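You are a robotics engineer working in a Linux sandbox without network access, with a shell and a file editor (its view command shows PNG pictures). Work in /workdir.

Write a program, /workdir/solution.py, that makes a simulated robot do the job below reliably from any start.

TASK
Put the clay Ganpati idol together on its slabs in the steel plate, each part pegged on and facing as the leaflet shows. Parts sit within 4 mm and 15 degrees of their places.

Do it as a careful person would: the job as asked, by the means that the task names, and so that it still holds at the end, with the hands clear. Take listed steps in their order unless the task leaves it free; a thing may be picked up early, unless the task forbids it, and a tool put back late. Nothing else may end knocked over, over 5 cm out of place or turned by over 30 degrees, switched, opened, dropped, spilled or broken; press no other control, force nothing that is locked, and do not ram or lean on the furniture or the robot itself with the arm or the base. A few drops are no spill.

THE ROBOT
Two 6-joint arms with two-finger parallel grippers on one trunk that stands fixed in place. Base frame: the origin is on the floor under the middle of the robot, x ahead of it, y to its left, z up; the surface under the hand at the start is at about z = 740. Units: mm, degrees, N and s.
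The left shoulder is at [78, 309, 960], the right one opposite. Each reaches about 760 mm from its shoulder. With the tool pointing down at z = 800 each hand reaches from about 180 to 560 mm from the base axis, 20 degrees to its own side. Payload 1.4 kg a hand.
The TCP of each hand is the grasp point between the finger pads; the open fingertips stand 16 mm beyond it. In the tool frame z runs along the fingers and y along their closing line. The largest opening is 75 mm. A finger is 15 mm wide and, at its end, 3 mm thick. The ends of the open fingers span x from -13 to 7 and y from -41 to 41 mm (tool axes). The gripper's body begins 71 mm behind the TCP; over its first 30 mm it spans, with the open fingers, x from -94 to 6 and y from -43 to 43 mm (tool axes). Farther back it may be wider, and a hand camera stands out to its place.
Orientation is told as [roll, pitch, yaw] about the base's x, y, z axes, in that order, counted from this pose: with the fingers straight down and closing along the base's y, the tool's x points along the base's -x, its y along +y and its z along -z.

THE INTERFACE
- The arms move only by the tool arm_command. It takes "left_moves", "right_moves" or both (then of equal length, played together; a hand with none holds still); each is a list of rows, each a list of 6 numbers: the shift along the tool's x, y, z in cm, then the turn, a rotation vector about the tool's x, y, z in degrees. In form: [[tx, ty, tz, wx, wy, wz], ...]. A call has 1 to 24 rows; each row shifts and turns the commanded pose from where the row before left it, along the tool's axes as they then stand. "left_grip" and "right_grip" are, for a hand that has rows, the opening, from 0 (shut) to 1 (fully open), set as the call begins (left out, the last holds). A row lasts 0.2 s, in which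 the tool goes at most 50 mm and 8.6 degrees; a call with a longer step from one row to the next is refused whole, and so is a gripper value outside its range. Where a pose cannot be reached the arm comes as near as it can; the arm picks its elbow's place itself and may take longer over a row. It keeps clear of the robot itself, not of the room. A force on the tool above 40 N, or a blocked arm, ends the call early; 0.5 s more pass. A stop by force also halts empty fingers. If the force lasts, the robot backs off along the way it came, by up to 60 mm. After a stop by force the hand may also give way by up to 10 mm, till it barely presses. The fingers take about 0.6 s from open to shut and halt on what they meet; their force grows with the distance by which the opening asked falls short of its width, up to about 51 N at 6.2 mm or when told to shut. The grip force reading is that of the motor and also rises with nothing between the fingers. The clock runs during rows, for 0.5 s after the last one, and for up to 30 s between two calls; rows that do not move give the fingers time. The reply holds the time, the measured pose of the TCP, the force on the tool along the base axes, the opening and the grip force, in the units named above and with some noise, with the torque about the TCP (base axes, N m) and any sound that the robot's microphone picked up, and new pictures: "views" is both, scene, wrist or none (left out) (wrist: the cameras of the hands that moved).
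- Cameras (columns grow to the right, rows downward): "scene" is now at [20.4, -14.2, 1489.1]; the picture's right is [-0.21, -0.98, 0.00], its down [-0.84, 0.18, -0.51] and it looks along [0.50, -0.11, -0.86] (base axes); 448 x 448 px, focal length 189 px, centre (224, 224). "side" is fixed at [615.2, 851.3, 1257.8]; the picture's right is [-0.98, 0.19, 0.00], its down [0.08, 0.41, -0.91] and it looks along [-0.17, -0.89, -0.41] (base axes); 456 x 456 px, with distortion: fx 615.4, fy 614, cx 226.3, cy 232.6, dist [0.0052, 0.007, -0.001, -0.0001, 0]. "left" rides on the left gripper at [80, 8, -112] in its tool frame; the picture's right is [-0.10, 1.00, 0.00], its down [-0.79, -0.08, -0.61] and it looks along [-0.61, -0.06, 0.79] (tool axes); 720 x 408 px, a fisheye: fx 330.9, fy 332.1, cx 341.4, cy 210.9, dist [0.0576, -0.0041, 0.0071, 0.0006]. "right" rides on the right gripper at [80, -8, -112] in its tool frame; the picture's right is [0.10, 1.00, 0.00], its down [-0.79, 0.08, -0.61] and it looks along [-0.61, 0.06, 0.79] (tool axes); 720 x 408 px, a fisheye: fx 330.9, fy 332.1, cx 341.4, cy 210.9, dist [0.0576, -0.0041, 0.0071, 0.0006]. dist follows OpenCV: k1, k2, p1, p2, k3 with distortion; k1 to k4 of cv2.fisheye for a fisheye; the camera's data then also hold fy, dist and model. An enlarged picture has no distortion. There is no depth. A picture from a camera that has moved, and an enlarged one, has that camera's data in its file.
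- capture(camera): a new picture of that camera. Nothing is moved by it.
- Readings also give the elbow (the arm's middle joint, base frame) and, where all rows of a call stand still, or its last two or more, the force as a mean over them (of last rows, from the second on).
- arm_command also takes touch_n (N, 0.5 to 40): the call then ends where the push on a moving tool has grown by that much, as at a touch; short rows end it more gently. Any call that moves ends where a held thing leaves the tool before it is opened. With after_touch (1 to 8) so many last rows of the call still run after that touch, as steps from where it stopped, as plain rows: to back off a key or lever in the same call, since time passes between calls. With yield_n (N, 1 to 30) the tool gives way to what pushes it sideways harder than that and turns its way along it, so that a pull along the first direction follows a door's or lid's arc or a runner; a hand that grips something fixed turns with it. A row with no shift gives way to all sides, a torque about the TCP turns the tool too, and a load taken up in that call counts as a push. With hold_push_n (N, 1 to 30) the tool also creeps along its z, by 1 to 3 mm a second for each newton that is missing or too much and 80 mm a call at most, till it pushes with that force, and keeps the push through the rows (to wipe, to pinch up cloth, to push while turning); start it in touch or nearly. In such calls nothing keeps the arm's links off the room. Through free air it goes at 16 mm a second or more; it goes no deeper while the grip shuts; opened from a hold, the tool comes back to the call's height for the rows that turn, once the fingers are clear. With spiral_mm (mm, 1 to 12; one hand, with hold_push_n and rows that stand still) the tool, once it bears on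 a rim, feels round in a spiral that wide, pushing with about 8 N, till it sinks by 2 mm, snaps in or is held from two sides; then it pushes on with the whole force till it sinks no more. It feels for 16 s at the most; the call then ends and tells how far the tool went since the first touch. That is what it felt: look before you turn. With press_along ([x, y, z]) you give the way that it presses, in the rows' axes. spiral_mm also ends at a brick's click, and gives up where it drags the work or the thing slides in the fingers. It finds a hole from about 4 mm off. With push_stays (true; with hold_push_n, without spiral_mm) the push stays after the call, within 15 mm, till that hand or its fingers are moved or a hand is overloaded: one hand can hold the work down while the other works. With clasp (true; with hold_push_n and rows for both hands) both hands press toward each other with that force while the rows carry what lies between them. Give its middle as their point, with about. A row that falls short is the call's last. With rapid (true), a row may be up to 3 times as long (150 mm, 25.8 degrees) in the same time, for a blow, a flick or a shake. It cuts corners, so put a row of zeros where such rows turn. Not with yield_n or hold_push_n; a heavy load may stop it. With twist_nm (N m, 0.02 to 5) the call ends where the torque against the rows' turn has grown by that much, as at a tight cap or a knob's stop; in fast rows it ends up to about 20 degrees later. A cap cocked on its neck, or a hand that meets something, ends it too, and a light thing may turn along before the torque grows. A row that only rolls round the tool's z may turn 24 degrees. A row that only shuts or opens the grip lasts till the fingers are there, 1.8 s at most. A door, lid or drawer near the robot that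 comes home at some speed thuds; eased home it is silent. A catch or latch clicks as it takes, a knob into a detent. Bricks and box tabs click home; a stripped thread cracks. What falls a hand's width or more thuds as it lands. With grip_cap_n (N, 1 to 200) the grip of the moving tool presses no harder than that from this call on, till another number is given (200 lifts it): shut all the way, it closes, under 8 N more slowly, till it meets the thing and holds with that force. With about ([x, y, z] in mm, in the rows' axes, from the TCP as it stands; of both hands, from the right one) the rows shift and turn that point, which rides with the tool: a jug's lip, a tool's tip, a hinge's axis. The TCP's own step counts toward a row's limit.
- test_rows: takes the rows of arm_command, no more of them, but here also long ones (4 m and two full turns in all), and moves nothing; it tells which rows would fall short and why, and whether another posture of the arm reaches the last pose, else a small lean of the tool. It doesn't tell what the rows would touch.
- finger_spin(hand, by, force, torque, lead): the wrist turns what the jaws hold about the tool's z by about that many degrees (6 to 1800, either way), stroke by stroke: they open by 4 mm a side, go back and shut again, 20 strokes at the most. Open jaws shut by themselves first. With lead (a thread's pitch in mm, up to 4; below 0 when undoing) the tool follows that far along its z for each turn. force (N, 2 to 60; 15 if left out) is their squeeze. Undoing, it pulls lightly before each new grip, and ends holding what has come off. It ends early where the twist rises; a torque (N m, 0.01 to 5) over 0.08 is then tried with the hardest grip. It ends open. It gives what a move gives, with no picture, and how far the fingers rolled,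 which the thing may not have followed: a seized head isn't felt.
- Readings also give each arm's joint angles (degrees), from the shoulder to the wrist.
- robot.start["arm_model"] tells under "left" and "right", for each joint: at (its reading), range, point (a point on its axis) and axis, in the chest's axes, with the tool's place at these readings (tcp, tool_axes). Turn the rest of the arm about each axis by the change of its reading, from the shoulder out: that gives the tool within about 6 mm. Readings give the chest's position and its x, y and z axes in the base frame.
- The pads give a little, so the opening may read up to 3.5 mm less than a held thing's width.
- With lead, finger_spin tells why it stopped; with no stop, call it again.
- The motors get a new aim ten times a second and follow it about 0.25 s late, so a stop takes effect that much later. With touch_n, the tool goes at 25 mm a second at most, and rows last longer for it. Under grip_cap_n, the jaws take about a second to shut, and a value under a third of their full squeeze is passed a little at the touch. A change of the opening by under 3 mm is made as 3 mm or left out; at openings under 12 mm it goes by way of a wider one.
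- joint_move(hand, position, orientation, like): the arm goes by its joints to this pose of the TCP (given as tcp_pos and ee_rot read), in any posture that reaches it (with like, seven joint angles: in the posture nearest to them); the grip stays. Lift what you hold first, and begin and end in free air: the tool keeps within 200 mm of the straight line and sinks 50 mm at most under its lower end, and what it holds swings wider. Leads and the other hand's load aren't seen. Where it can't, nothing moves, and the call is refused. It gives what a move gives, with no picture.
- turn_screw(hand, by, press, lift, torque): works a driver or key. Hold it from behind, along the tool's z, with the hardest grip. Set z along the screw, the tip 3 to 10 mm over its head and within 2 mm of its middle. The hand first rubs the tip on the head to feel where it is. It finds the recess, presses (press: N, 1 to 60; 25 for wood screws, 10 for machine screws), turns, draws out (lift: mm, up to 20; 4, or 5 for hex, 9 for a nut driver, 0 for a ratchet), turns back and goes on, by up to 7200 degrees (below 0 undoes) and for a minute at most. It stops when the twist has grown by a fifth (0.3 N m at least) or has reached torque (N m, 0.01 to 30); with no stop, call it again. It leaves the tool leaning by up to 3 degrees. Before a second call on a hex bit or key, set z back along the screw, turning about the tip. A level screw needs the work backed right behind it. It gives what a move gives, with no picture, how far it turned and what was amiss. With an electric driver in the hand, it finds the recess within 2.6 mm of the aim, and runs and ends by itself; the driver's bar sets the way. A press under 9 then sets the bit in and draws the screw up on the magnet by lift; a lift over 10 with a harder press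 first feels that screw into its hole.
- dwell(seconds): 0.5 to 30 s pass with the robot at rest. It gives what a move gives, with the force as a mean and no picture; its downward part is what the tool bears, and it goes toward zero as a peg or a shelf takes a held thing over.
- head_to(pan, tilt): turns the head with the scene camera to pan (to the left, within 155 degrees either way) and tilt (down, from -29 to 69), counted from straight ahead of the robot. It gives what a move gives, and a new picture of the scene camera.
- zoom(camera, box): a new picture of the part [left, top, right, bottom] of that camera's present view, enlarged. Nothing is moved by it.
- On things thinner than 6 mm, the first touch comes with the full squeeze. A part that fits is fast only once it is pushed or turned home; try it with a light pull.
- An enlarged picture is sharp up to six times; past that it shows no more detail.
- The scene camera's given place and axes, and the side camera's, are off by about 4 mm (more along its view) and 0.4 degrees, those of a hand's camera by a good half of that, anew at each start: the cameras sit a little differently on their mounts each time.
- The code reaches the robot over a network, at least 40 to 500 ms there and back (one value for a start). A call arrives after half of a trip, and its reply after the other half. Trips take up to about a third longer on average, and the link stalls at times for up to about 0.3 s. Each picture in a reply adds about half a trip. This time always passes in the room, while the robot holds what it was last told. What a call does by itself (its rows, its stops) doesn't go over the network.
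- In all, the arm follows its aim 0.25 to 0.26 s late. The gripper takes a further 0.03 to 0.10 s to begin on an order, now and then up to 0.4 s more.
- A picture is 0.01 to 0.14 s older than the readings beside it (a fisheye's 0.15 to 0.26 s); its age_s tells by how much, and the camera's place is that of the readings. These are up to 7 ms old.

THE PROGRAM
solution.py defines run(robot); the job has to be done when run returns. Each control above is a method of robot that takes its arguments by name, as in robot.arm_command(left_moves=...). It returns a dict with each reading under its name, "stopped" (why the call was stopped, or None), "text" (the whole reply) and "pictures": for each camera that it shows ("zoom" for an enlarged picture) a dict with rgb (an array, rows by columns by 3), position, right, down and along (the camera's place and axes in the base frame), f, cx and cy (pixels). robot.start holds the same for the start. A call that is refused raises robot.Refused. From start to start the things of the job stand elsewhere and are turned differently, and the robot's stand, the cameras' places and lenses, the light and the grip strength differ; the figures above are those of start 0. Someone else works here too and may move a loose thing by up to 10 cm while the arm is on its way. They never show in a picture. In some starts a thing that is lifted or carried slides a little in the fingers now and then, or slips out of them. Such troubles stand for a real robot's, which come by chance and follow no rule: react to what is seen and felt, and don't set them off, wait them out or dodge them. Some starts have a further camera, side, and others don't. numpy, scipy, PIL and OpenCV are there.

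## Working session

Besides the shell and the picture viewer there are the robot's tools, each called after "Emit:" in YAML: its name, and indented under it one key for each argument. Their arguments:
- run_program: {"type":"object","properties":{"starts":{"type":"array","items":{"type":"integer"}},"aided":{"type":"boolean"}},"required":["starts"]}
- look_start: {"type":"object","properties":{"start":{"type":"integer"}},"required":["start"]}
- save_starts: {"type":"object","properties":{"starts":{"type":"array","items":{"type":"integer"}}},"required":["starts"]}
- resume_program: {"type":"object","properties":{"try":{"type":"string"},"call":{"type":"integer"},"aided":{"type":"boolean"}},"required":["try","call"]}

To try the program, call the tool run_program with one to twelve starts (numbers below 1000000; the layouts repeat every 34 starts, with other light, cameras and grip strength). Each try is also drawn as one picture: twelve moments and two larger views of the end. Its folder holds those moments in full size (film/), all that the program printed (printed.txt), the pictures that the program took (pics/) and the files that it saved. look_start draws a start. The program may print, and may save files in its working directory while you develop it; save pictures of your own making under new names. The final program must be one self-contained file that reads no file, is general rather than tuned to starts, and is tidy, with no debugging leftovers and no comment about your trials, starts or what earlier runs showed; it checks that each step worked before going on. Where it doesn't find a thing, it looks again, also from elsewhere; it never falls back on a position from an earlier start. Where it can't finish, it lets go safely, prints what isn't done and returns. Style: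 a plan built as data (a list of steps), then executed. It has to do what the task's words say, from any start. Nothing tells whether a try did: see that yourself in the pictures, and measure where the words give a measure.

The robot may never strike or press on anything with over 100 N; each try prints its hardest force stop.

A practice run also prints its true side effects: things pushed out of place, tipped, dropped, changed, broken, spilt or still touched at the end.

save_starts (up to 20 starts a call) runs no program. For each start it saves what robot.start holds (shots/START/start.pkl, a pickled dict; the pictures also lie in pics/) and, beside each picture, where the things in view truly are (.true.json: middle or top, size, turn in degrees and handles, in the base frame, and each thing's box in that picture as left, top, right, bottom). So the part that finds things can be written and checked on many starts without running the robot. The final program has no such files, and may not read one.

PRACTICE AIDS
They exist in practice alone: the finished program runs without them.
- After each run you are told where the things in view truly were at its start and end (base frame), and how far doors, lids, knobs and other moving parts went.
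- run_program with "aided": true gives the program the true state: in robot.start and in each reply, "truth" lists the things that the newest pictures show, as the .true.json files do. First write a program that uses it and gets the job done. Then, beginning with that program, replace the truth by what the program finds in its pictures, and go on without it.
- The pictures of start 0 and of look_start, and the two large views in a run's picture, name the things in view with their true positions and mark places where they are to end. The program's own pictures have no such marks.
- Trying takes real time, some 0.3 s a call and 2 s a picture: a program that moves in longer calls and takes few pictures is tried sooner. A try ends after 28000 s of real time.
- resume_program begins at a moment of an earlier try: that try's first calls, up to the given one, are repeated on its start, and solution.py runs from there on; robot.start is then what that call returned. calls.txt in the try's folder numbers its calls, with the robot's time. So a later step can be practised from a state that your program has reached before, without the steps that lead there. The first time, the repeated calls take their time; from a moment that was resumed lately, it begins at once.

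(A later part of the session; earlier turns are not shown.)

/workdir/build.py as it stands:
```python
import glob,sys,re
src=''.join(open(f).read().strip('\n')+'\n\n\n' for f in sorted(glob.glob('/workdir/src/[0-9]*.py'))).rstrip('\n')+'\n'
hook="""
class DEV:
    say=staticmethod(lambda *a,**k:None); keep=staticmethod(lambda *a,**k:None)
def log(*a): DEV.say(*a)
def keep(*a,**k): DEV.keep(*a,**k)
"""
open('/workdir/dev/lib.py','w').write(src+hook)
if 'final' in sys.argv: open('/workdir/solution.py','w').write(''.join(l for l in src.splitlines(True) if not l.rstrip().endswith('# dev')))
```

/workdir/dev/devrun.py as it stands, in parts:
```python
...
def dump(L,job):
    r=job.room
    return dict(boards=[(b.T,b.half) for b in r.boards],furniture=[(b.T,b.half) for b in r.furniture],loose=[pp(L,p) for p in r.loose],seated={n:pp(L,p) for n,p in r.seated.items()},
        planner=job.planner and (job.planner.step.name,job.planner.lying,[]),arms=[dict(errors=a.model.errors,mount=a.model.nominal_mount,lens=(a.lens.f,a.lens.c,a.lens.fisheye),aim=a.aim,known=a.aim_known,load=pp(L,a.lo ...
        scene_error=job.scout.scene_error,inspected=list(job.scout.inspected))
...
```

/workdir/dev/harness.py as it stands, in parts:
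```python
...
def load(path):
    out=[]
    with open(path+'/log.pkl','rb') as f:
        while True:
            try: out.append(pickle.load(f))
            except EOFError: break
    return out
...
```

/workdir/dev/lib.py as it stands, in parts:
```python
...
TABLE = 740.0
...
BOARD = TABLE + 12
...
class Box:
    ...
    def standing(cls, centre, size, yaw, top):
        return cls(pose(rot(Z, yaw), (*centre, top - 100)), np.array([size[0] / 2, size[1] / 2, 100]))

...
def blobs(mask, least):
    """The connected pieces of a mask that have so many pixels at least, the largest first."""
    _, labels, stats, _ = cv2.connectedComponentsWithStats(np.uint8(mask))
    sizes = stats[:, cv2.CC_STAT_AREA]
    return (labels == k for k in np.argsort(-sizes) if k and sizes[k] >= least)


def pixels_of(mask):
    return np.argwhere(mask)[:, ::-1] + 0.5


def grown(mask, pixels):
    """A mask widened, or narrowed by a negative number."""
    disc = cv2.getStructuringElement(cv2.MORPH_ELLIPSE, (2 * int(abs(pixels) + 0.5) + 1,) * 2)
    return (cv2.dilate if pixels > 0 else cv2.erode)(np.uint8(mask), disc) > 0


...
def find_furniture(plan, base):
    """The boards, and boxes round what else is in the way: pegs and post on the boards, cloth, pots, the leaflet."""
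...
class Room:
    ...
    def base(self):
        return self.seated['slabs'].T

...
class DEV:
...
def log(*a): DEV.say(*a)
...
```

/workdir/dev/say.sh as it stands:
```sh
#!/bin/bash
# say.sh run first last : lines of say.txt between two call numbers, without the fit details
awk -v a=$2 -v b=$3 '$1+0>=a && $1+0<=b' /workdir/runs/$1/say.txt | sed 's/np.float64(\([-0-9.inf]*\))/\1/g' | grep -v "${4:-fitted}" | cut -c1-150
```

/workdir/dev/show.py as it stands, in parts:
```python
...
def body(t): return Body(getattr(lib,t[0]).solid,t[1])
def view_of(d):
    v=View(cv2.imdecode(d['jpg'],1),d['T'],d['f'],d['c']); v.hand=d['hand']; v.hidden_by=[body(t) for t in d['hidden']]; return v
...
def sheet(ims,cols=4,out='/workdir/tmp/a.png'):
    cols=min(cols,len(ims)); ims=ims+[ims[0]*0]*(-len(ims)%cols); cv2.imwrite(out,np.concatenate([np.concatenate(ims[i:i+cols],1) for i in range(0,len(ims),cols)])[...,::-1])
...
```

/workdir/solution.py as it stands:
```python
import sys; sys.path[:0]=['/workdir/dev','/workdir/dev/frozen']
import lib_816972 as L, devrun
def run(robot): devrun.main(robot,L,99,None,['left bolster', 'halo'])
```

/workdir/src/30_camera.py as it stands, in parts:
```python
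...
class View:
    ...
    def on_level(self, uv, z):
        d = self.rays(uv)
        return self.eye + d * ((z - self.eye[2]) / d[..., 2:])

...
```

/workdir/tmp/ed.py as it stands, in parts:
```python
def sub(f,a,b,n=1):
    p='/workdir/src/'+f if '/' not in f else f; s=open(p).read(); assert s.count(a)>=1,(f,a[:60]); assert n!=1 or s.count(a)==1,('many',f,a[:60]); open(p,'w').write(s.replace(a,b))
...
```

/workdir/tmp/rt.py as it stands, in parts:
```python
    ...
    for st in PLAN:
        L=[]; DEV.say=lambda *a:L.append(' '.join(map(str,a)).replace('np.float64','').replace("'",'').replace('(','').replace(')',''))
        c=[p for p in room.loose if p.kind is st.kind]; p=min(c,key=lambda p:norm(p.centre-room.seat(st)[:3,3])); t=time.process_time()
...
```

View /workdir/runs/021_start71/film.png

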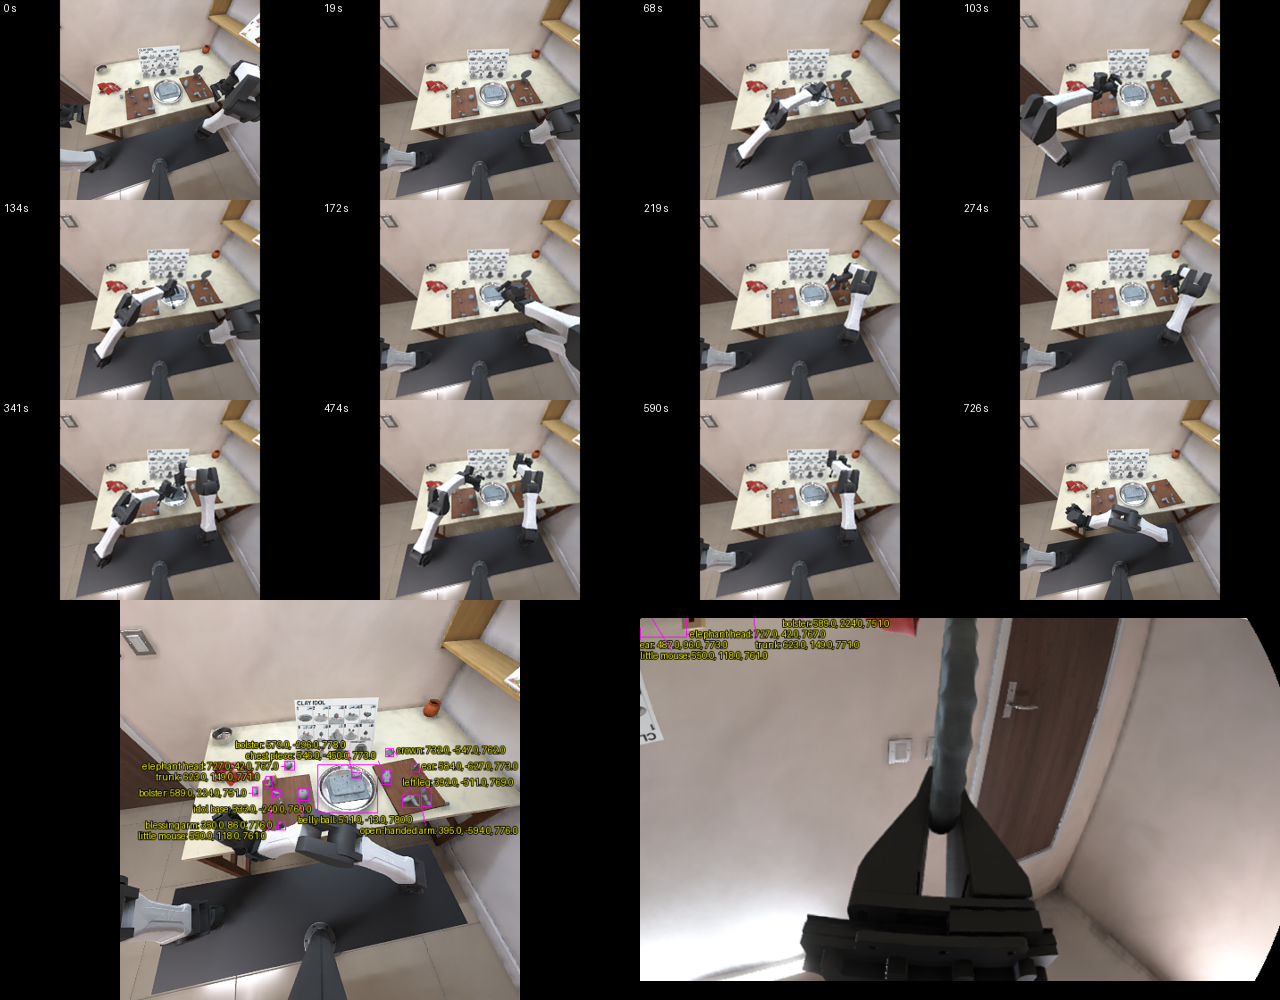

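```bash
cd /workdir; bash dev/say.sh 021_start71 225 365 "fitted\|shares"; cat src/48_survey.py
```

```text
233 t367 lowered 0.56
246 t382 STATE halo cpu 52
259 t401 seen ear True 0.88 [-1.9 -3.2  1.1]
259 t401 seen halo False 0.8 [-3.5 -3.5  0.4]
259 t401 seen modak False 0.69 [ 8.  -8.   0.4]
259 t401 direct []
259 t401 detours left 0 []
259 t401 detours right 6 [(58.9, 'rest')]
259 t401 PICK halo right 18 80
264 t418 sighted 0.83 [-0.3  1.1  0.6] [ 0.   0.1 -0.2]
272 t430 sighted 0.7 [-0.3 -0.5 -0.5] [-0.1  0.  -0.2]
279 t442 gripped 17.7 12.0 16.9 [-6.1 -1.4 -1.1]
285 t455 STOPPED stopped in row 6 (right hand): the held thing left the tool; the commanded pose is now the measured one
286 t457 TROUBLE halo the right arm stopped in row 6 (right hand): the held thing left the tool; the commanded pose is now the measured one
290 t461 STATE halo cpu 62
312 t499 AUDIT left bolster 0.87 [0.5 0.9];
312 t499 STATE halo cpu 65
324 t521 seen ear True 0.98 [-2.8  1.8  0.3]
324 t521 seen modak True 0.64 [-1.3  2.1 -0. ]
324 t521 seen halo False 0.89 [-5.9  7.4  0. ]
324 t521 direct []
324 t521 detours left 0 []
324 t521 detours right 14 [(58.4, 'rest')]
324 t521 PICK halo right 10 84
336 t545 sighted 0.8 [-0.7  0.8  0.3] [-0.1  0.2 -0.6]
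344 t556 sighted 0.75 [-0.4 -0.3 -0.7] [ 0.1 -0.2 -0.3]
352 t570 gripped 10.2 8.8 21.4 [-0.1 -0.6 -2.5]
362 t588 STATE halo cpu 75
362 t588 onward [(47.6, 'rest')]
# ======================================================================== what stands on the table

BOARD = TABLE + 12


@dataclass(eq=False)
class Box:
    T: np.ndarray
    half: np.ndarray

    @property
    def centre(self):
        return self.T[:3, 3]

    @property
    def radius(self):
        return norm(self.half)

    @classmethod
    def standing(cls, centre, size, yaw, top):
        return cls(pose(rot(Z, yaw), (*centre, top - 100)), np.array([size[0] / 2, size[1] / 2, 100]))

    def distance(self, points):
        return block((points - self.T[:3, 3]) @ self.T[:3, :3], 0, self.half)

    def looms(self, _):
        return 180

    def hides(self, points, eye):
        starts, ways = apply(inv(self.T), points), (eye - points) @ self.T[:3, :3] + 1e-9
        faces = (np.array([-self.half, self.half])[:, None] - starts) / ways
        return faces.min(0).max(1, initial=0) < faces.max(0).min(1, initial=1)


def level_at(boards, points):
    """The height of the table, or of the last of the boards, under points."""
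    level = np.full(np.shape(points)[:-1], TABLE)
    for board in boards:
        level[board.distance(points * np.array([1, 1, 0]) + Z * TABLE) < 0] = board.centre[2] + board.half[2]
    return level


def blobs(mask, least):
    """The connected pieces of a mask that have so many pixels at least, the largest first."""
    _, labels, stats, _ = cv2.connectedComponentsWithStats(np.uint8(mask))
    sizes = stats[:, cv2.CC_STAT_AREA]
    return (labels == k for k in np.argsort(-sizes) if k and sizes[k] >= least)


def pixels_of(mask):
    return np.argwhere(mask)[:, ::-1] + 0.5


def grown(mask, pixels):
    """A mask widened, or narrowed by a negative number."""
    disc = cv2.getStructuringElement(cv2.MORPH_ELLIPSE, (2 * int(abs(pixels) + 0.5) + 1,) * 2)
    return (cv2.dilate if pixels > 0 else cv2.erode)(np.uint8(mask), disc) > 0


def marked(view, uv):
    mask = np.zeros(view.rgb.shape[:2], bool)
    mask[tuple(uv[view.shows(uv, 0)].astype(int).T[::-1])] = True
    return mask


def silhouette(body, view, margin=0.0):
    mask, scale = marked(view, view.project(apply(body.T, body.solid.points))), view.scale(body.centre)
    return grown(grown(mask, (margin + 1) * scale), -scale) if mask.any() else mask


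def mosaic(tiles, whole, low, high):
    """Enlarged pictures from one eye, matched in brightness to the whole one, as one that looks straight down."""
    eye, scale = whole.eye, 1.2
    size = np.int32(scale * np.subtract(high, low))
    plan = View(np.zeros((*size, 3), np.uint8), pose(frame(-Z, -Y), eye), scale * (eye[2] - TABLE),
                scale * (np.array(high) - eye[:2])[::-1])
    total, weights = np.zeros((*size, 3), np.float32), np.full((*size, 1), 1e-6, np.float32)
    for tile in tiles:
        height, width = tile.rgb.shape[:2]
        uv = np.dstack(np.meshgrid(np.linspace(20, width - 20, 25), np.linspace(20, height - 20, 25)))
        gain = np.median((sample(whole.rgb, whole.project(eye + 500 * tile.rays(uv))) + 1.0) / (sample(tile.rgb, uv) + 1.0),
                         (0, 1))
        weight = plan.repaint(tile, np.float32(np.outer(np.hanning(height), np.hanning(width)) ** 2))[..., None]
        total += plan.repaint(tile) * np.float32(gain) * weight
        weights += weight
    total /= weights
    plan.rgb = np.uint8(np.minimum(total * (165 / np.percentile(total[::8, ::8].mean(2), 70)), 255))
    return plan


def find_base(plan):
    """The slabs' pose: they are the largest oblong of clay. Its height tells by how much the camera's is off."""
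    found = []
    for blob in itertools.islice(blobs(grown(grown(plan.clay > 0.5, 8), -8), 15000), 4):
        centre, size, yaw = cv2.minAreaRect(np.float32(plan.on_level(pixels_of(blob), TABLE + 15)[:, :2]))
        if 140 < min(size) and max(size) < 260:
            close = plan.facing(np.array([*centre, TABLE]), 170, 1.3)
            for half_turn in (0, 180):
                T = pose(rot(Z, yaw + half_turn + 90 * (size[0] < size[1])), (*centre, TABLE))
                chain = loosely(T, T[:3, 3], (0, 0, 8), (15, 15, 7))
                shots = [Shot(close, (), {SLABS: (SLABS.solid, chain)})]
                slide(shots, chain[1], (20, 20, 0))
                fit(shots, (6, 5, 4, 3, 2, 1.5), 2.5)
                found.append((agreement(shots, SLABS)[0], end_of(chain)))
                log('base', found[-1][0], found[-1][1][:3, 3])  # dev
    share, T = max(found, key=lambda entry: entry[0], default=(0, None))
    return T if share > 0.3 else None


def post_on(board):
    """The square post near the far left corner of the left board."""
    yaw = (np.degrees(np.arctan2(board.T[1, 0], board.T[0, 0])) + 45) % 90 - 45
    return Box.standing((board.centre + rot(Z, yaw) @ [137.5, 56.5, 0])[:2], (22, 22), yaw, BOARD + 69)


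def find_furniture(plan, base):
    """The boards, and boxes round what else is in the way: pegs and post on the boards, cloth, pots, the leaflet."""
    r, g, b = np.moveaxis(np.log(cv2.GaussianBlur(plan.rgb, (0, 0), 1) + np.float32(8)), 2, 0)
    clay = grown(plan.clay > 0.5, 3)
    plate = cv2.circle(np.zeros(clay.shape, np.uint8), np.int32(plan.project(base[:3, 3] + 12 * Z)), 190, 1, -1) > 0
    ground = np.median((r - g)[plan.rgb.any(2) & (r > 4.6)])
    ruddy = grown(grown((r - g > ground + 0.2) & ~plate, -2), 2)
    boards, others, on_board = [], [], np.zeros(clay.shape, np.uint8)
    for blob in blobs(grown(grown(ruddy, 5), -5), 1500):
        centre, size, yaw = cv2.minAreaRect(np.float32(plan.on_level(pixels_of(blob), BOARD - 4)[:, :2]))
        if min(size) > 120 and blob.sum() > 0.7 * 1.44 * size[0] * size[1] and np.median((g - b)[blob]) > 0.12:
            boards.append(Box.standing(centre, size, yaw, BOARD))
            cv2.fillConvexPoly(on_board, cv2.convexHull(np.int32(pixels_of(blob))), 1)
        elif min(size) > 35 and centre[0] > base[0, 3] - 200:
            others.append(Box.standing(centre, np.subtract(size, 16), yaw, TABLE + 32))
    tan = grown(on_board, -3) & ~clay & (g - b > 0.25) & (g > np.median(g[on_board > 0]) + 0.2) & ~ruddy
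    posts = [post_on(board) for board in boards if board.centre[1] > base[1, 3]]
    for blob in blobs(tan, 15):
        points = plan.on_level(pixels_of(blob), BOARD)
        foot = points[norm(points - plan.eye) < norm(points - plan.eye).min() + 3].mean(0)
        if all(post.distance(foot) > 20 for post in posts):
            others.append(Box.standing(foot[:2], (6, 6), 0, BOARD + 12))
    ink = cv2.morphologyEx(g, cv2.MORPH_BLACKHAT, np.ones((7, 7), np.uint8)) > 0.1
    ink &= ~(plate | grown(clay | ruddy | (on_board > 0) | ~plan.rgb.any(2), 7))
    return boards, [*posts, *others, find_leaflet(plan.on_level(pixels_of(ink), TABLE), base)]


def find_leaflet(ink, base):
    """A box behind the leaflet, which leans back: its foot is a long line of ink with bare table before it."""
    found = []
    for yaw in np.arange(-24, 24, 0.5):
        T = base @ pose(rot(Z, yaw))
        cells = np.histogram2d(*apply(inv(T), ink).T[:2], (np.arange(-320, 324, 4), np.arange(110, 330, 2)))[0] > 0
        line = (cells[:, :-1] | cells[:, 1:]).sum(0)
        for k in range(12, 75):
            found.append((line[k] - 2 * line[k - 12:k - 5].mean(), T @ pose(p=(0, 111 + 2 * k, 0)), cells[:, k - 1:k + 20]))
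    _, T, cells = max(found, key=lambda entry: entry[0])
    inked = np.convolve(np.minimum(cells.sum(1), 3) - 0.5, np.ones(104), 'valid')
    return Box(T @ pose(rot(X, -34), (4 * inked.argmax() - 112, -8, 0)) @ pose(p=(0, 100, 130)), np.array([228, 100, 200]))
```

```bash
cd /workdir; ls -la runs/*/log.pkl | awk '{print $5, $9}' | tail -50; cat > tmp/fb.py <<'E'
import sys,glob; sys.path.insert(0,'/workdir/dev')
from show import *
np.set_printoptions(precision=0,suppress=True,linewidth=200)
lib.DEV.say=lambda *a:None
import os
out=[]
for f in sorted(glob.glob('/workdir/runs/0[12][0-9]_start*/log.pkl')):
    if f<'/workdir/runs/015': continue
    plan=st=None
    with open(f,'rb') as h:
        while not (plan and st):
            try: e=pickle.load(h)
            except Exception: break
            if e['_name']=='plan' and not plan: plan=e
            if e['_name']=='state': st=e
    if not (plan and st): continue
    out.append((f.split('/')[3],plan,st['state']))
    print(f.split('/')[3],[(b[0][:2,3],b[1][:2]) for b in st['state']['boards']],len(st['state']['furniture']))
pickle.dump(out,open('/workdir/tmp/plans.pkl','wb'))
E
python tmp/fb.py | sed 's/array//g'
```

```text
8675794 runs/005_start0/log.pkl
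9669083 runs/005_start12/log.pkl
9372578 runs/005_start2/log.pkl
10474619 runs/005_start3/log.pkl
24613099 runs/009_start13/log.pkl
25615324 runs/009_start5/log.pkl
22106287 runs/009_start9/log.pkl
29523291 runs/011_start9/log.pkl
31605961 runs/012_start13/log.pkl
27035980 runs/012_start5/log.pkl
35852661 runs/012_start9/log.pkl
1422987 runs/013_start5/log.pkl
1479855 runs/013_start9/log.pkl
4972121 runs/014_start11/log.pkl
4746393 runs/014_start12/log.pkl
6164060 runs/014_start16/log.pkl
4738632 runs/014_start2/log.pkl
6090267 runs/014_start8/log.pkl
4681745 runs/014_start9/log.pkl
3765760 runs/015_start5/log.pkl
3831415 runs/015_start9/log.pkl
34821152 runs/017_start0/log.pkl
23804113 runs/017_start13/log.pkl
17922693 runs/017_start5/log.pkl
19343746 runs/017_start6/log.pkl
11057505 runs/018_start1/log.pkl
15645805 runs/018_start10/log.pkl
20327969 runs/018_start14/log.pkl
17365002 runs/018_start2/log.pkl
20071532 runs/018_start7/log.pkl
12471364 runs/018_start8/log.pkl
289253 runs/019_start8/log.pkl
21273523 runs/020_start35/log.pkl
21713673 runs/020_start36/log.pkl
18890351 runs/020_start37/log.pkl
25308834 runs/020_start42/log.pkl
24533905 runs/020_start44/log.pkl
26223765 runs/020_start48/log.pkl
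21961453 runs/020_start49/log.pkl
19109046 runs/020_start51/log.pkl
4076575 runs/021_start69/log.pkl
3719665 runs/021_start70/log.pkl
2979942 runs/021_start71/log.pkl
4148475 runs/021_start72/log.pkl
3917763 runs/021_start76/log.pkl
3831696 runs/021_start77/log.pkl
3926577 runs/021_start80/log.pkl
3926663 runs/021_start83/log.pkl
015_start5 [(([406., 167.]), ([162., 125.])), (([ 407., -447.]), ([128., 163.]))] 4
015_start9 [(([407., 167.]), ([125., 162.])), (([ 408., -435.]), ([162., 127.]))] 5
017_start0 [(([456., 119.]), ([163., 126.])), (([ 456., -509.]), ([164., 128.]))] 5
017_start13 [(([408., 168.]), ([126., 162.])), (([ 405., -447.]), ([161., 126.]))] 4
017_start5 [(([407., 167.]), ([126., 162.])), (([ 406., -447.]), ([128., 163.]))] 4
017_start6 [(([407., 167.]), ([125., 162.])), (([ 400., -443.]), ([162., 128.]))] 5
018_start1 [(([505., 167.]), ([125., 163.])), (([ 506., -447.]), ([127., 163.]))] 5
018_start10 [(([408.,  68.]), ([126., 162.])), (([ 401., -546.]), ([162., 128.]))] 5
018_start14 [(([ 404., -496.]), ([127., 162.])), (([403., 122.]), ([127., 165.]))] 5
018_start2 [(([508., 167.]), ([163., 127.])), (([ 505., -447.]), ([162., 126.]))] 4
018_start7 [(([458.,  66.]), ([126., 162.])), (([ 453., -547.]), ([162., 128.]))] 5
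018_start8 [(([506., 216.]), ([164., 126.])), (([ 508., -397.]), ([163., 127.]))] 4
020_start35 [(([508., 169.]), ([126., 163.])), (([ 503., -446.]), ([126., 162.]))] 4
020_start36 [(([506., 165.]), ([125., 163.])), (([ 507., -448.]), ([128., 164.]))] 3
020_start37 [(([491.,  64.]), ([125., 162.])), (([ 506., -546.]), ([128., 163.]))] 5
020_start42 [(([514., 216.]), ([127., 173.])), (([ 508., -397.]), ([127., 163.]))] 3
020_start44 [(([ 404., -547.]), ([163., 128.])), (([414.,  67.]), ([169., 125.]))] 5
020_start48 [(([ 403., -498.]), ([128., 161.])), (([402., 121.]), ([125., 162.]))] 6
020_start49 [(([506., 216.]), ([162., 126.])), (([ 501., -398.]), ([127., 162.]))] 5
020_start51 [(([495., 166.]), ([126., 163.])), (([ 503., -446.]), ([163., 127.]))] 5
021_start69 [(([505., 168.]), ([126., 162.])), (([ 507., -446.]), ([127., 162.]))] 5
021_start70 [(([507., 165.]), ([161., 125.])), (([ 504., -450.]), ([128., 163.]))] 4
021_start71 [(([ 509., -546.]), ([128., 163.]))] 4
021_start72 [(([407.,  66.]), ([125., 163.])), (([ 421., -553.]), ([128., 163.]))] 4
021_start76 [(([504., 217.]), ([162., 125.])), (([ 507., -398.]), ([163., 128.]))] 4
021_start77 [(([406., 166.]), ([163., 126.])), (([ 412., -435.]), ([163., 127.]))] 5
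021_start80 [(([506., 168.]), ([125., 163.])), (([ 498., -447.]), ([163., 128.]))] 5
021_start83 [(([506., 214.]), ([163., 125.])), (([ 502., -399.]), ([127., 164.]))] 5
```

```bash
cd /workdir; cat > tmp/fb2.py <<'E'
import sys,glob; sys.path.insert(0,'/workdir/dev')
from show import *
np.set_printoptions(precision=2,suppress=True,linewidth=200)
P={n:(p,s) for n,p,s in pickle.load(open('/workdir/tmp/plans.pkl','rb'))}
ims=[]
for n in sys.argv[1:]:
    plan=view_of(P[n][0]['view'])
    r, g, b = np.moveaxis(np.log(cv2.GaussianBlur(plan.rgb, (0, 0), 1) + np.float32(8)), 2, 0)
    ground = np.median((r - g)[plan.rgb.any(2) & (r > 4.6)])
    ruddy = grown(grown((r - g > ground + 0.2), -2), 2)
    for blob in blobs(grown(grown(ruddy, 5), -5), 1500):
        centre, size, yaw = cv2.minAreaRect(np.float32(plan.on_level(pixels_of(blob), BOARD - 4)[:, :2]))
        print(n,np.round(centre),np.round(size),round(blob.sum()/(1.44*size[0]*size[1]),2),round(float(np.median((g - b)[blob])),2),round(float(np.median((r-g)[blob])-ground),2))
    im=plan.rgb.copy(); im[ruddy&~grown(ruddy,-2)]=(0,255,0); ims.append(cv2.resize(im,None,fx=.5,fy=.5,interpolation=cv2.INTER_AREA))
sheet(ims,1)
E
python tmp/fb2.py 021_start71 020_start42
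```

```text
021_start71 [ 508. -549.] [257. 326.] 0.83 0.16 0.31
021_start71 [492.  62.] [250. 325.] 0.85 0.1 0.27
021_start71 [749. 344.] [206. 212.] 0.62 -0.02 0.9
021_start71 [237. 341.] [218.  98.] 0.49 0.21 0.36
021_start71 [ 226. -611.] [152. 116.] 0.38 0.3 0.41
021_start71 [612. 557.] [85. 41.] 0.78 0.07 0.23
020_start42 [522. 217.] [253. 346.] 0.81 0.23 0.33
020_start42 [ 508. -397.] [253. 327.] 0.8 0.24 0.32
020_start42 [759. 492.] [211. 202.] 0.62 0.04 0.84
020_start42 [241. 433.] [ 98. 242.] 0.5 0.34 0.4
020_start42 [ 231. -577.] [107. 250.] 0.41 0.45 0.45
```

View /workdir/tmp/a.png

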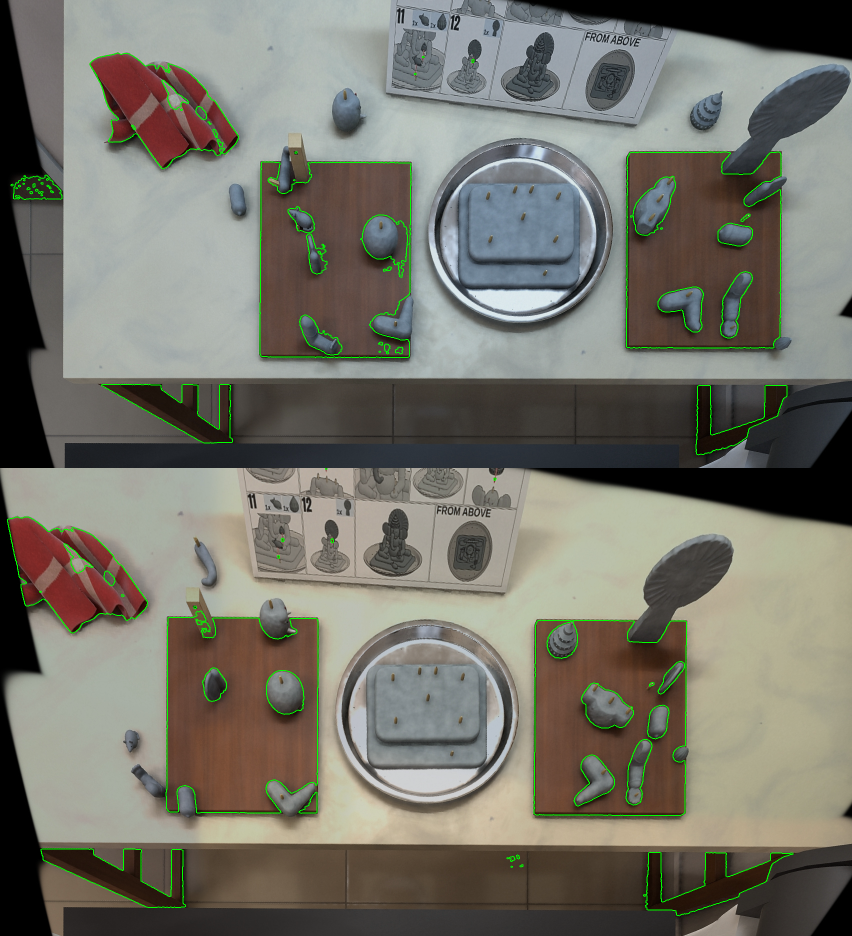

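```bash
cd /workdir; cat tmp/ed.py; cat > tmp/e1.py <<'E'
from ed import *
sub('48_survey','''    ruddy = grown(grown((r - g > ground + 0.2) & ~plate, -2), 2)''','''    ruddy = grown(grown((r - g > ground + 0.17) & ~plate, -2), 2)''')
sub('48_survey','''        centre, size, yaw = cv2.minAreaRect(np.float32(plan.on_level(pixels_of(blob), BOARD - 4)[:, :2]))
        if min(size) > 120 and blob.sum() > 0.7 * 1.44 * size[0] * size[1] and np.median((g - b)[blob]) > 0.12:
            boards.append(Box.standing(centre, size, yaw, BOARD))
            cv2.fillConvexPoly(on_board, cv2.convexHull(np.int32(pixels_of(blob))), 1)
        elif min(size) > 35 and centre[0] > base[0, 3] - 200:
''','''        body = grown(grown(blob, -16), 16)
        if body.sum() > 50000 and np.median((r - g)[blob]) < ground + 0.6:
            boards.append(Box.standing(*oblong(plan, body, BOARD - 4), BOARD))
            cv2.fillConvexPoly(on_board, cv2.convexHull(np.int32(pixels_of(body))), 1)
            continue
        centre, size, yaw = oblong(plan, blob, BOARD - 4)
        if min(size) > 35 and centre[0] > base[0, 3] - 200:
''')
sub('48_survey','''        centre, size, yaw = cv2.minAreaRect(np.float32(plan.on_level(pixels_of(blob), TABLE + 15)[:, :2]))
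''','''        centre, size, yaw = oblong(plan, blob, TABLE + 15)
''')
sub('48_survey','''def find_base(plan):''','''def oblong(plan, mask, level):
    """The middle, the size and the turn of the least oblong round a mask, at a height."""
    return cv2.minAreaRect(np.float32(plan.on_level(pixels_of(mask), level)[:, :2]))


def find_base(plan):''')
E
cd tmp && python e1.py && cd .. && python build.py; cat > tmp/fb3.py <<'E'
import sys,glob; sys.path.insert(0,'/workdir/dev')
from show import *
np.set_printoptions(precision=0,suppress=True,linewidth=200)
lib.DEV.say=lambda *a:None
for n,p,s in pickle.load(open('/workdir/tmp/plans.pkl','rb')):
    plan=view_of(p['view']); base=s['seated']['slabs'][1]
    B,F=find_furniture(plan,base)
    B.sort(key=lambda b:-b.centre[1])
    print(n,*[(b.centre[:2],np.sort(b.half[:2])) for b in B],'|',*[(f.centre[:2],f.half[0].round()) for f in F[:-1]])
E
python tmp/fb3.py | sed 's/array//g; s/np.float64//g; s/[()]//g'
```

```text
def sub(f,a,b,n=1):
    p='/workdir/src/'+f if '/' not in f else f; s=open(p).read(); assert s.count(a)>=1,(f,a[:60]); assert n!=1 or s.count(a)==1,('many',f,a[:60]); open(p,'w').write(s.replace(a,b))
def cut(f,a,b,new):
    """replaces from a up to (not including) b; b None = end"""
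    p='/workdir/src/'+f; s=open(p).read(); i=s.index(a); j=len(s) if b is None else s.index(b,i+1); open(p,'w').write(s[:i]+new+s[j:])Traceback (most recent call last):
  File "/workdir/tmp/e1.py", line 2, in <module>
    sub('48_survey','''    ruddy = grown(grown((r - g > ground + 0.2) & ~plate, -2), 2)''','''    ruddy = grown(grown((r - g > ground + 0.17) & ~plate, -2), 2)''')
    ~~~^^^^^^^^^^^^^^^^^^^^^^^^^^^^^^^^^^^^^^^^^^^^^^^^^^^^^^^^^^^^^^^^^^^^^^^^^^^^^^^^^^^^^^^^^^^^^^^^^^^^^^^^^^^^^^^^^^^^^^^^^^^^^^^^^^^^^^^^^^^^^^^^^^^^^^^^^^^^
  File "/workdir/tmp/ed.py", line 2, in sub
    p='/workdir/src/'+f if '/' not in f else f; s=open(p).read(); assert s.count(a)>=1,(f,a[:60]); assert n!=1 or s.count(a)==1,('many',f,a[:60]); open(p,'w').write(s.replace(a,b))
                                                  ~~~~^^^
FileNotFoundError: [Errno 2] No such file or directory: '/workdir/src/48_survey'
bash: tmp/fb3.py: No such file or directory
python3.13: can't open file '/workdir/tmp/tmp/fb3.py': [Errno 2] No such file or directory
```

```bash
cd /workdir; cat > tmp/ed.py <<'E'
def path(f): return f if '/' in f else '/workdir/src/'+f+('' if f.endswith('.py') else '.py')
def sub(f,a,b,n=1):
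    p=path(f); s=open(p).read(); assert s.count(a)>=1,(f,a[:60]); assert n!=1 or s.count(a)==1,('many',f,a[:60]); open(p,'w').write(s.replace(a,b))
def cut(f,a,b,new):
    """replaces from a up to (not including) b; b None = end"""
    p=path(f); s=open(p).read(); i=s.index(a); j=len(s) if b is None else s.index(b,i+1); open(p,'w').write(s[:i]+new+s[j:])
E
python tmp/e1.py && python build.py; cat > /workdir/tmp/fb3.py <<'E'
import sys,glob; sys.path.insert(0,'/workdir/dev')
from show import *
np.set_printoptions(precision=0,suppress=True,linewidth=200)
lib.DEV.say=lambda *a:None
for n,p,s in pickle.load(open('/workdir/tmp/plans.pkl','rb')):
    plan=view_of(p['view']); base=s['seated']['slabs'][1]
    B,F=find_furniture(plan,base)
    B.sort(key=lambda b:-b.centre[1])
    print(n,*[(b.centre[:2],np.sort(b.half[:2])) for b in B],'|',*[(f.centre[:2],f.half[0].round()) for f in F[:-1]])
E
python tmp/fb3.py | sed 's/array//g; s/np.float64//g; s/[()]//g'
```

```text
015_start5 [409., 163.], [125., 162.] [ 411., -451.], [128., 162.] | [546., 220.], 11.0 [641., 438.], 89.0 [456., 225.], 3.0
015_start9 [406., 166.], [125., 164.] [ 411., -437.], [128., 162.] | [543., 222.], 11.0 [638., 452.], 91.0
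017_start0 [458., 118.], [126., 163.] [ 461., -510.], [129., 164.] | [595., 175.], 11.0 [695., 402.], 93.0
017_start13 [406., 167.], [126., 162.] [ 405., -448.], [127., 162.] | [544., 223.], 11.0 [641., 442.], 89.0
017_start5 [409., 163.], [125., 162.] [ 411., -450.], [128., 162.] | [546., 220.], 11.0 [641., 438.], 89.0 [457., 225.], 3.0
017_start6 [407., 162.], [126., 163.] [ 404., -448.], [128., 162.] | [545., 218.], 11.0 [642., 448.], 91.0 [ 456., -511.], 3.0
018_start1 [508., 162.], [125., 163.] [ 504., -451.], [128., 163.] | [645., 218.], 11.0 [750., 446.], 104.0 [ 552., -514.], 3.0
018_start10 [404.,  70.], [126., 166.] [ 403., -544.], [128., 162.] | [542., 126.], 11.0 [637., 352.], 90.0 [566., 568.], 26.0 [ 454., -611.], 3.0
018_start14 [400., 126.], [127., 164.] [ 402., -492.], [127., 163.] | [539., 179.], 11.0 [648., 407.], 92.0 [ 448., -557.], 3.0 [450., 186.], 3.0
018_start2 [503., 178.], [127., 163.] [ 502., -436.], [127., 162.] | [640., 235.], 11.0 [745., 467.], 105.0 [550., 241.], 3.0
018_start7 [448.,  70.], [126., 163.] [ 451., -543.], [128., 162.] | [586., 126.], 11.0 [682., 352.], 92.0 [585., 575.], 53.0
018_start8 [520., 216.], [126., 164.] [ 521., -397.], [127., 163.] | [657., 274.], 11.0 [752., 502.], 119.0 [ 568., -458.], 3.0
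020_start35 [513., 176.], [127., 167.] [ 509., -437.], [126., 163.] | [650., 233.], 11.0 [754., 461.], 98.0 [ 561., -502.], 3.0
020_start36 [502., 163.], [125., 163.] [ 505., -451.], [128., 164.] | [640., 220.], 11.0 [740., 447.], 101.0
020_start37 [492.,  58.], [125., 163.] [ 508., -552.], [128., 163.] | [630., 113.], 11.0 [747., 340.], 95.0 [625., 541.], 29.0 [538., 118.], 3.0 [ 558., -618.], 3.0
020_start42 [516., 217.], [126., 168.] [ 508., -397.], [127., 163.] | [654., 273.], 11.0 [759., 492.], 98.0
020_start44 [416.,  67.], [126., 167.] [ 419., -547.], [128., 164.] | [554., 124.], 11.0 [645., 349.], 90.0 [559., 559.], 29.0 [ 471., -613.], 3.0
020_start48 [389., 116.], [125., 162.] [ 396., -503.], [128., 162.] | [528., 170.], 11.0 [630., 393.], 89.0 [555., 596.], 18.0 [ 443., -565.], 3.0
020_start49 [505., 222.], [126., 165.] [ 497., -392.], [128., 162.] | [642., 279.], 11.0 [732., 509.], 120.0 [ 544., -456.], 3.0
020_start51 [497., 165.], [126., 163.] [ 513., -447.], [127., 163.] | [634., 222.], 11.0 [748., 455.], 104.0 [ 565., -512.], 3.0
021_start69 [506., 166.], [126., 163.] [ 503., -448.], [127., 163.] | [643., 222.], 11.0 [748., 452.], 104.0 [ 552., -512.], 3.0 [555., 228.], 3.0
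021_start70 [504., 160.], [125., 162.] [ 505., -453.], [129., 163.] | [642., 217.], 11.0 [743., 442.], 102.0 [551., 222.], 3.0
021_start71 [491.,  62.], [125., 162.] [ 508., -549.], [128., 163.] | [629., 117.], 11.0 [748., 344.], 95.0 [614., 558.], 15.0 [617., 161.], 3.0
021_start72 [420.,  68.], [125., 163.] [ 436., -550.], [128., 163.] | [557., 124.], 11.0 [658., 350.], 92.0 [570., 563.], 35.0
021_start76 [495., 212.], [125., 162.] [ 500., -402.], [128., 163.] | [633., 269.], 11.0 [711., 480.], 108.0 [ 548., -464.], 3.0
021_start77 [410., 171.], [126., 163.] [ 419., -430.], [127., 163.] | [547., 228.], 11.0 [646., 454.], 92.0 [ 466., -491.], 3.0 [457., 232.], 3.0
021_start80 [509., 162.], [125., 163.] [ 505., -453.], [128., 163.] | [648., 216.], 11.0 [753., 443.], 102.0 [ 559., -515.], 3.0
021_start83 [512., 211.], [126., 163.] [ 506., -402.], [128., 164.] | [650., 267.], 11.0 [757., 477.], 97.0 [ 552., -467.], 3.0
```

```bash
cd /workdir; cat src/10_geometry.py | sed -n 1,122p; grep -n "post_on\|half\[0\]" -r src dev/devrun.py
```

```text
import base64
import contextlib
import copy
import functools
import itertools
import lzma
import re
from collections import Counter
from dataclasses import dataclass

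import cv2
import numpy as np
from scipy import ndimage, sparse
from scipy.optimize import least_squares, linear_sum_assignment
from scipy.spatial import cKDTree
from scipy.spatial.distance import cdist
from scipy.spatial.transform import Rotation
from scipy.special import expit

HANDS = ('left', 'right')
OTHER = {'left': 'right', 'right': 'left'}
SIDE = {'left': 1, 'right': -1}
X, Y, Z = np.eye(3)
TABLE = 740.0
RANDOM = np.random.default_rng(0)


class Trouble(Exception):
    """A step did not work out; the message tells what was seen or felt."""


class OutOfReach(Trouble):
    """The robot can't follow a way that was planned for it."""


class Upset(Trouble):
    """Something has happened that may have disturbed the idol."""


class Lost(Trouble):
    """A part was sought all over the table in vain."""


# ======================================================================== geometry

def norm(v):
    return np.sqrt(np.einsum('...i,...i', v, v))


def unit(v):
    v = np.asarray(v, float)
    return v / (norm(v)[..., None] + 1e-12)


def turn(vector):
    """Rotation matrices from rotation vectors in degrees."""
    vector = np.radians(vector)
    return Rotation.from_rotvec(vector.reshape(-1, 3)).as_matrix().reshape(vector.shape + (3,))


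def rot(axis, degrees):
    return turn(unit(axis) * np.asarray(degrees, float)[..., None])


def rotvec(R):
    return np.degrees(Rotation.from_matrix(R.reshape(-1, 3, 3)).as_rotvec()).reshape(R.shape[:-1])


def angle(a, b):
    return np.degrees(np.arccos(np.clip(np.einsum('...i,...i', unit(a), unit(b)), -1, 1)))


def pose(R=np.eye(3), p=(0, 0, 0)):
    R, p = np.asarray(R, float), np.asarray(p, float)
    T = np.zeros(np.broadcast_shapes(R.shape[:-2], p.shape[:-1]) + (4, 4))
    T[..., :3, :3], T[..., :3, 3], T[..., 3, 3] = R, p, 1
    return T


def inv(T):
    R = np.swapaxes(T[..., :3, :3], -1, -2)
    return pose(R, -(R @ T[..., :3, 3:])[..., 0])


def apply(T, points):
    """Points (3,) or (n, 3) carried by one pose or by a stack of poses."""
    points = np.asarray(points, float)
    if points.ndim == 1:
        return T[..., :3, :3] @ points + T[..., :3, 3]
    return points @ np.swapaxes(T[..., :3, :3], -1, -2) + T[..., None, :3, 3]


def shifted(T, by):
    return pose(T[..., :3, :3], T[..., :3, 3] + np.asarray(by, float))


def turned(T, vector, pivot):
    return pose(turn(vector), pivot) @ shifted(T, -pivot)


def nudge(x):
    """The pose of a small turn x[:3] (degrees) and a shift x[3:]."""
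    return pose(turn(x[..., :3]), x[..., 3:6])


def frame(z, x):
    """Axes with the given z, and with x as near to the given one as that allows."""
    z = unit(z)
    y = unit(np.cross(z, x))
    return np.stack([np.cross(y, z), y, np.broadcast_to(z, y.shape)], -1)


def bearing(azimuth, elevation):
    a, e = np.broadcast_arrays(np.radians(azimuth), np.radians(elevation))
    return np.stack([np.cos(e) * np.cos(a), np.cos(e) * np.sin(a), np.sin(e)], -1)


def between(A, B, share):
    """Poses on the straight way from A to B."""
    share = np.asarray(share, float)[..., None]
    return pose(A[:3, :3] @ turn(rotvec(A[:3, :3].T @ B[:3, :3]) * share), A[:3, 3] + (B[:3, 3] - A[:3, 3]) * share)

src/48_survey.py:115:def post_on(board):
src/48_survey.py:139:    posts = [post_on(board) for board in boards if board.centre[1] > base[1, 3]]
src/74_handling.py:22:        hiding = [*self.room.pieces(piece), *(post for post in self.room.furniture if post.half[0] < 15)]
dev/devrun.py:24:    if any(b.half[0]==13 for b in r.furniture) or not any(b.half[0]==11 for b in r.furniture): r.furniture=[L.post_on(b) for b in r.boards if b.centre[1]>r.base[1,3]]+[b for b in r.furniture if b.half[0]!=13]
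```

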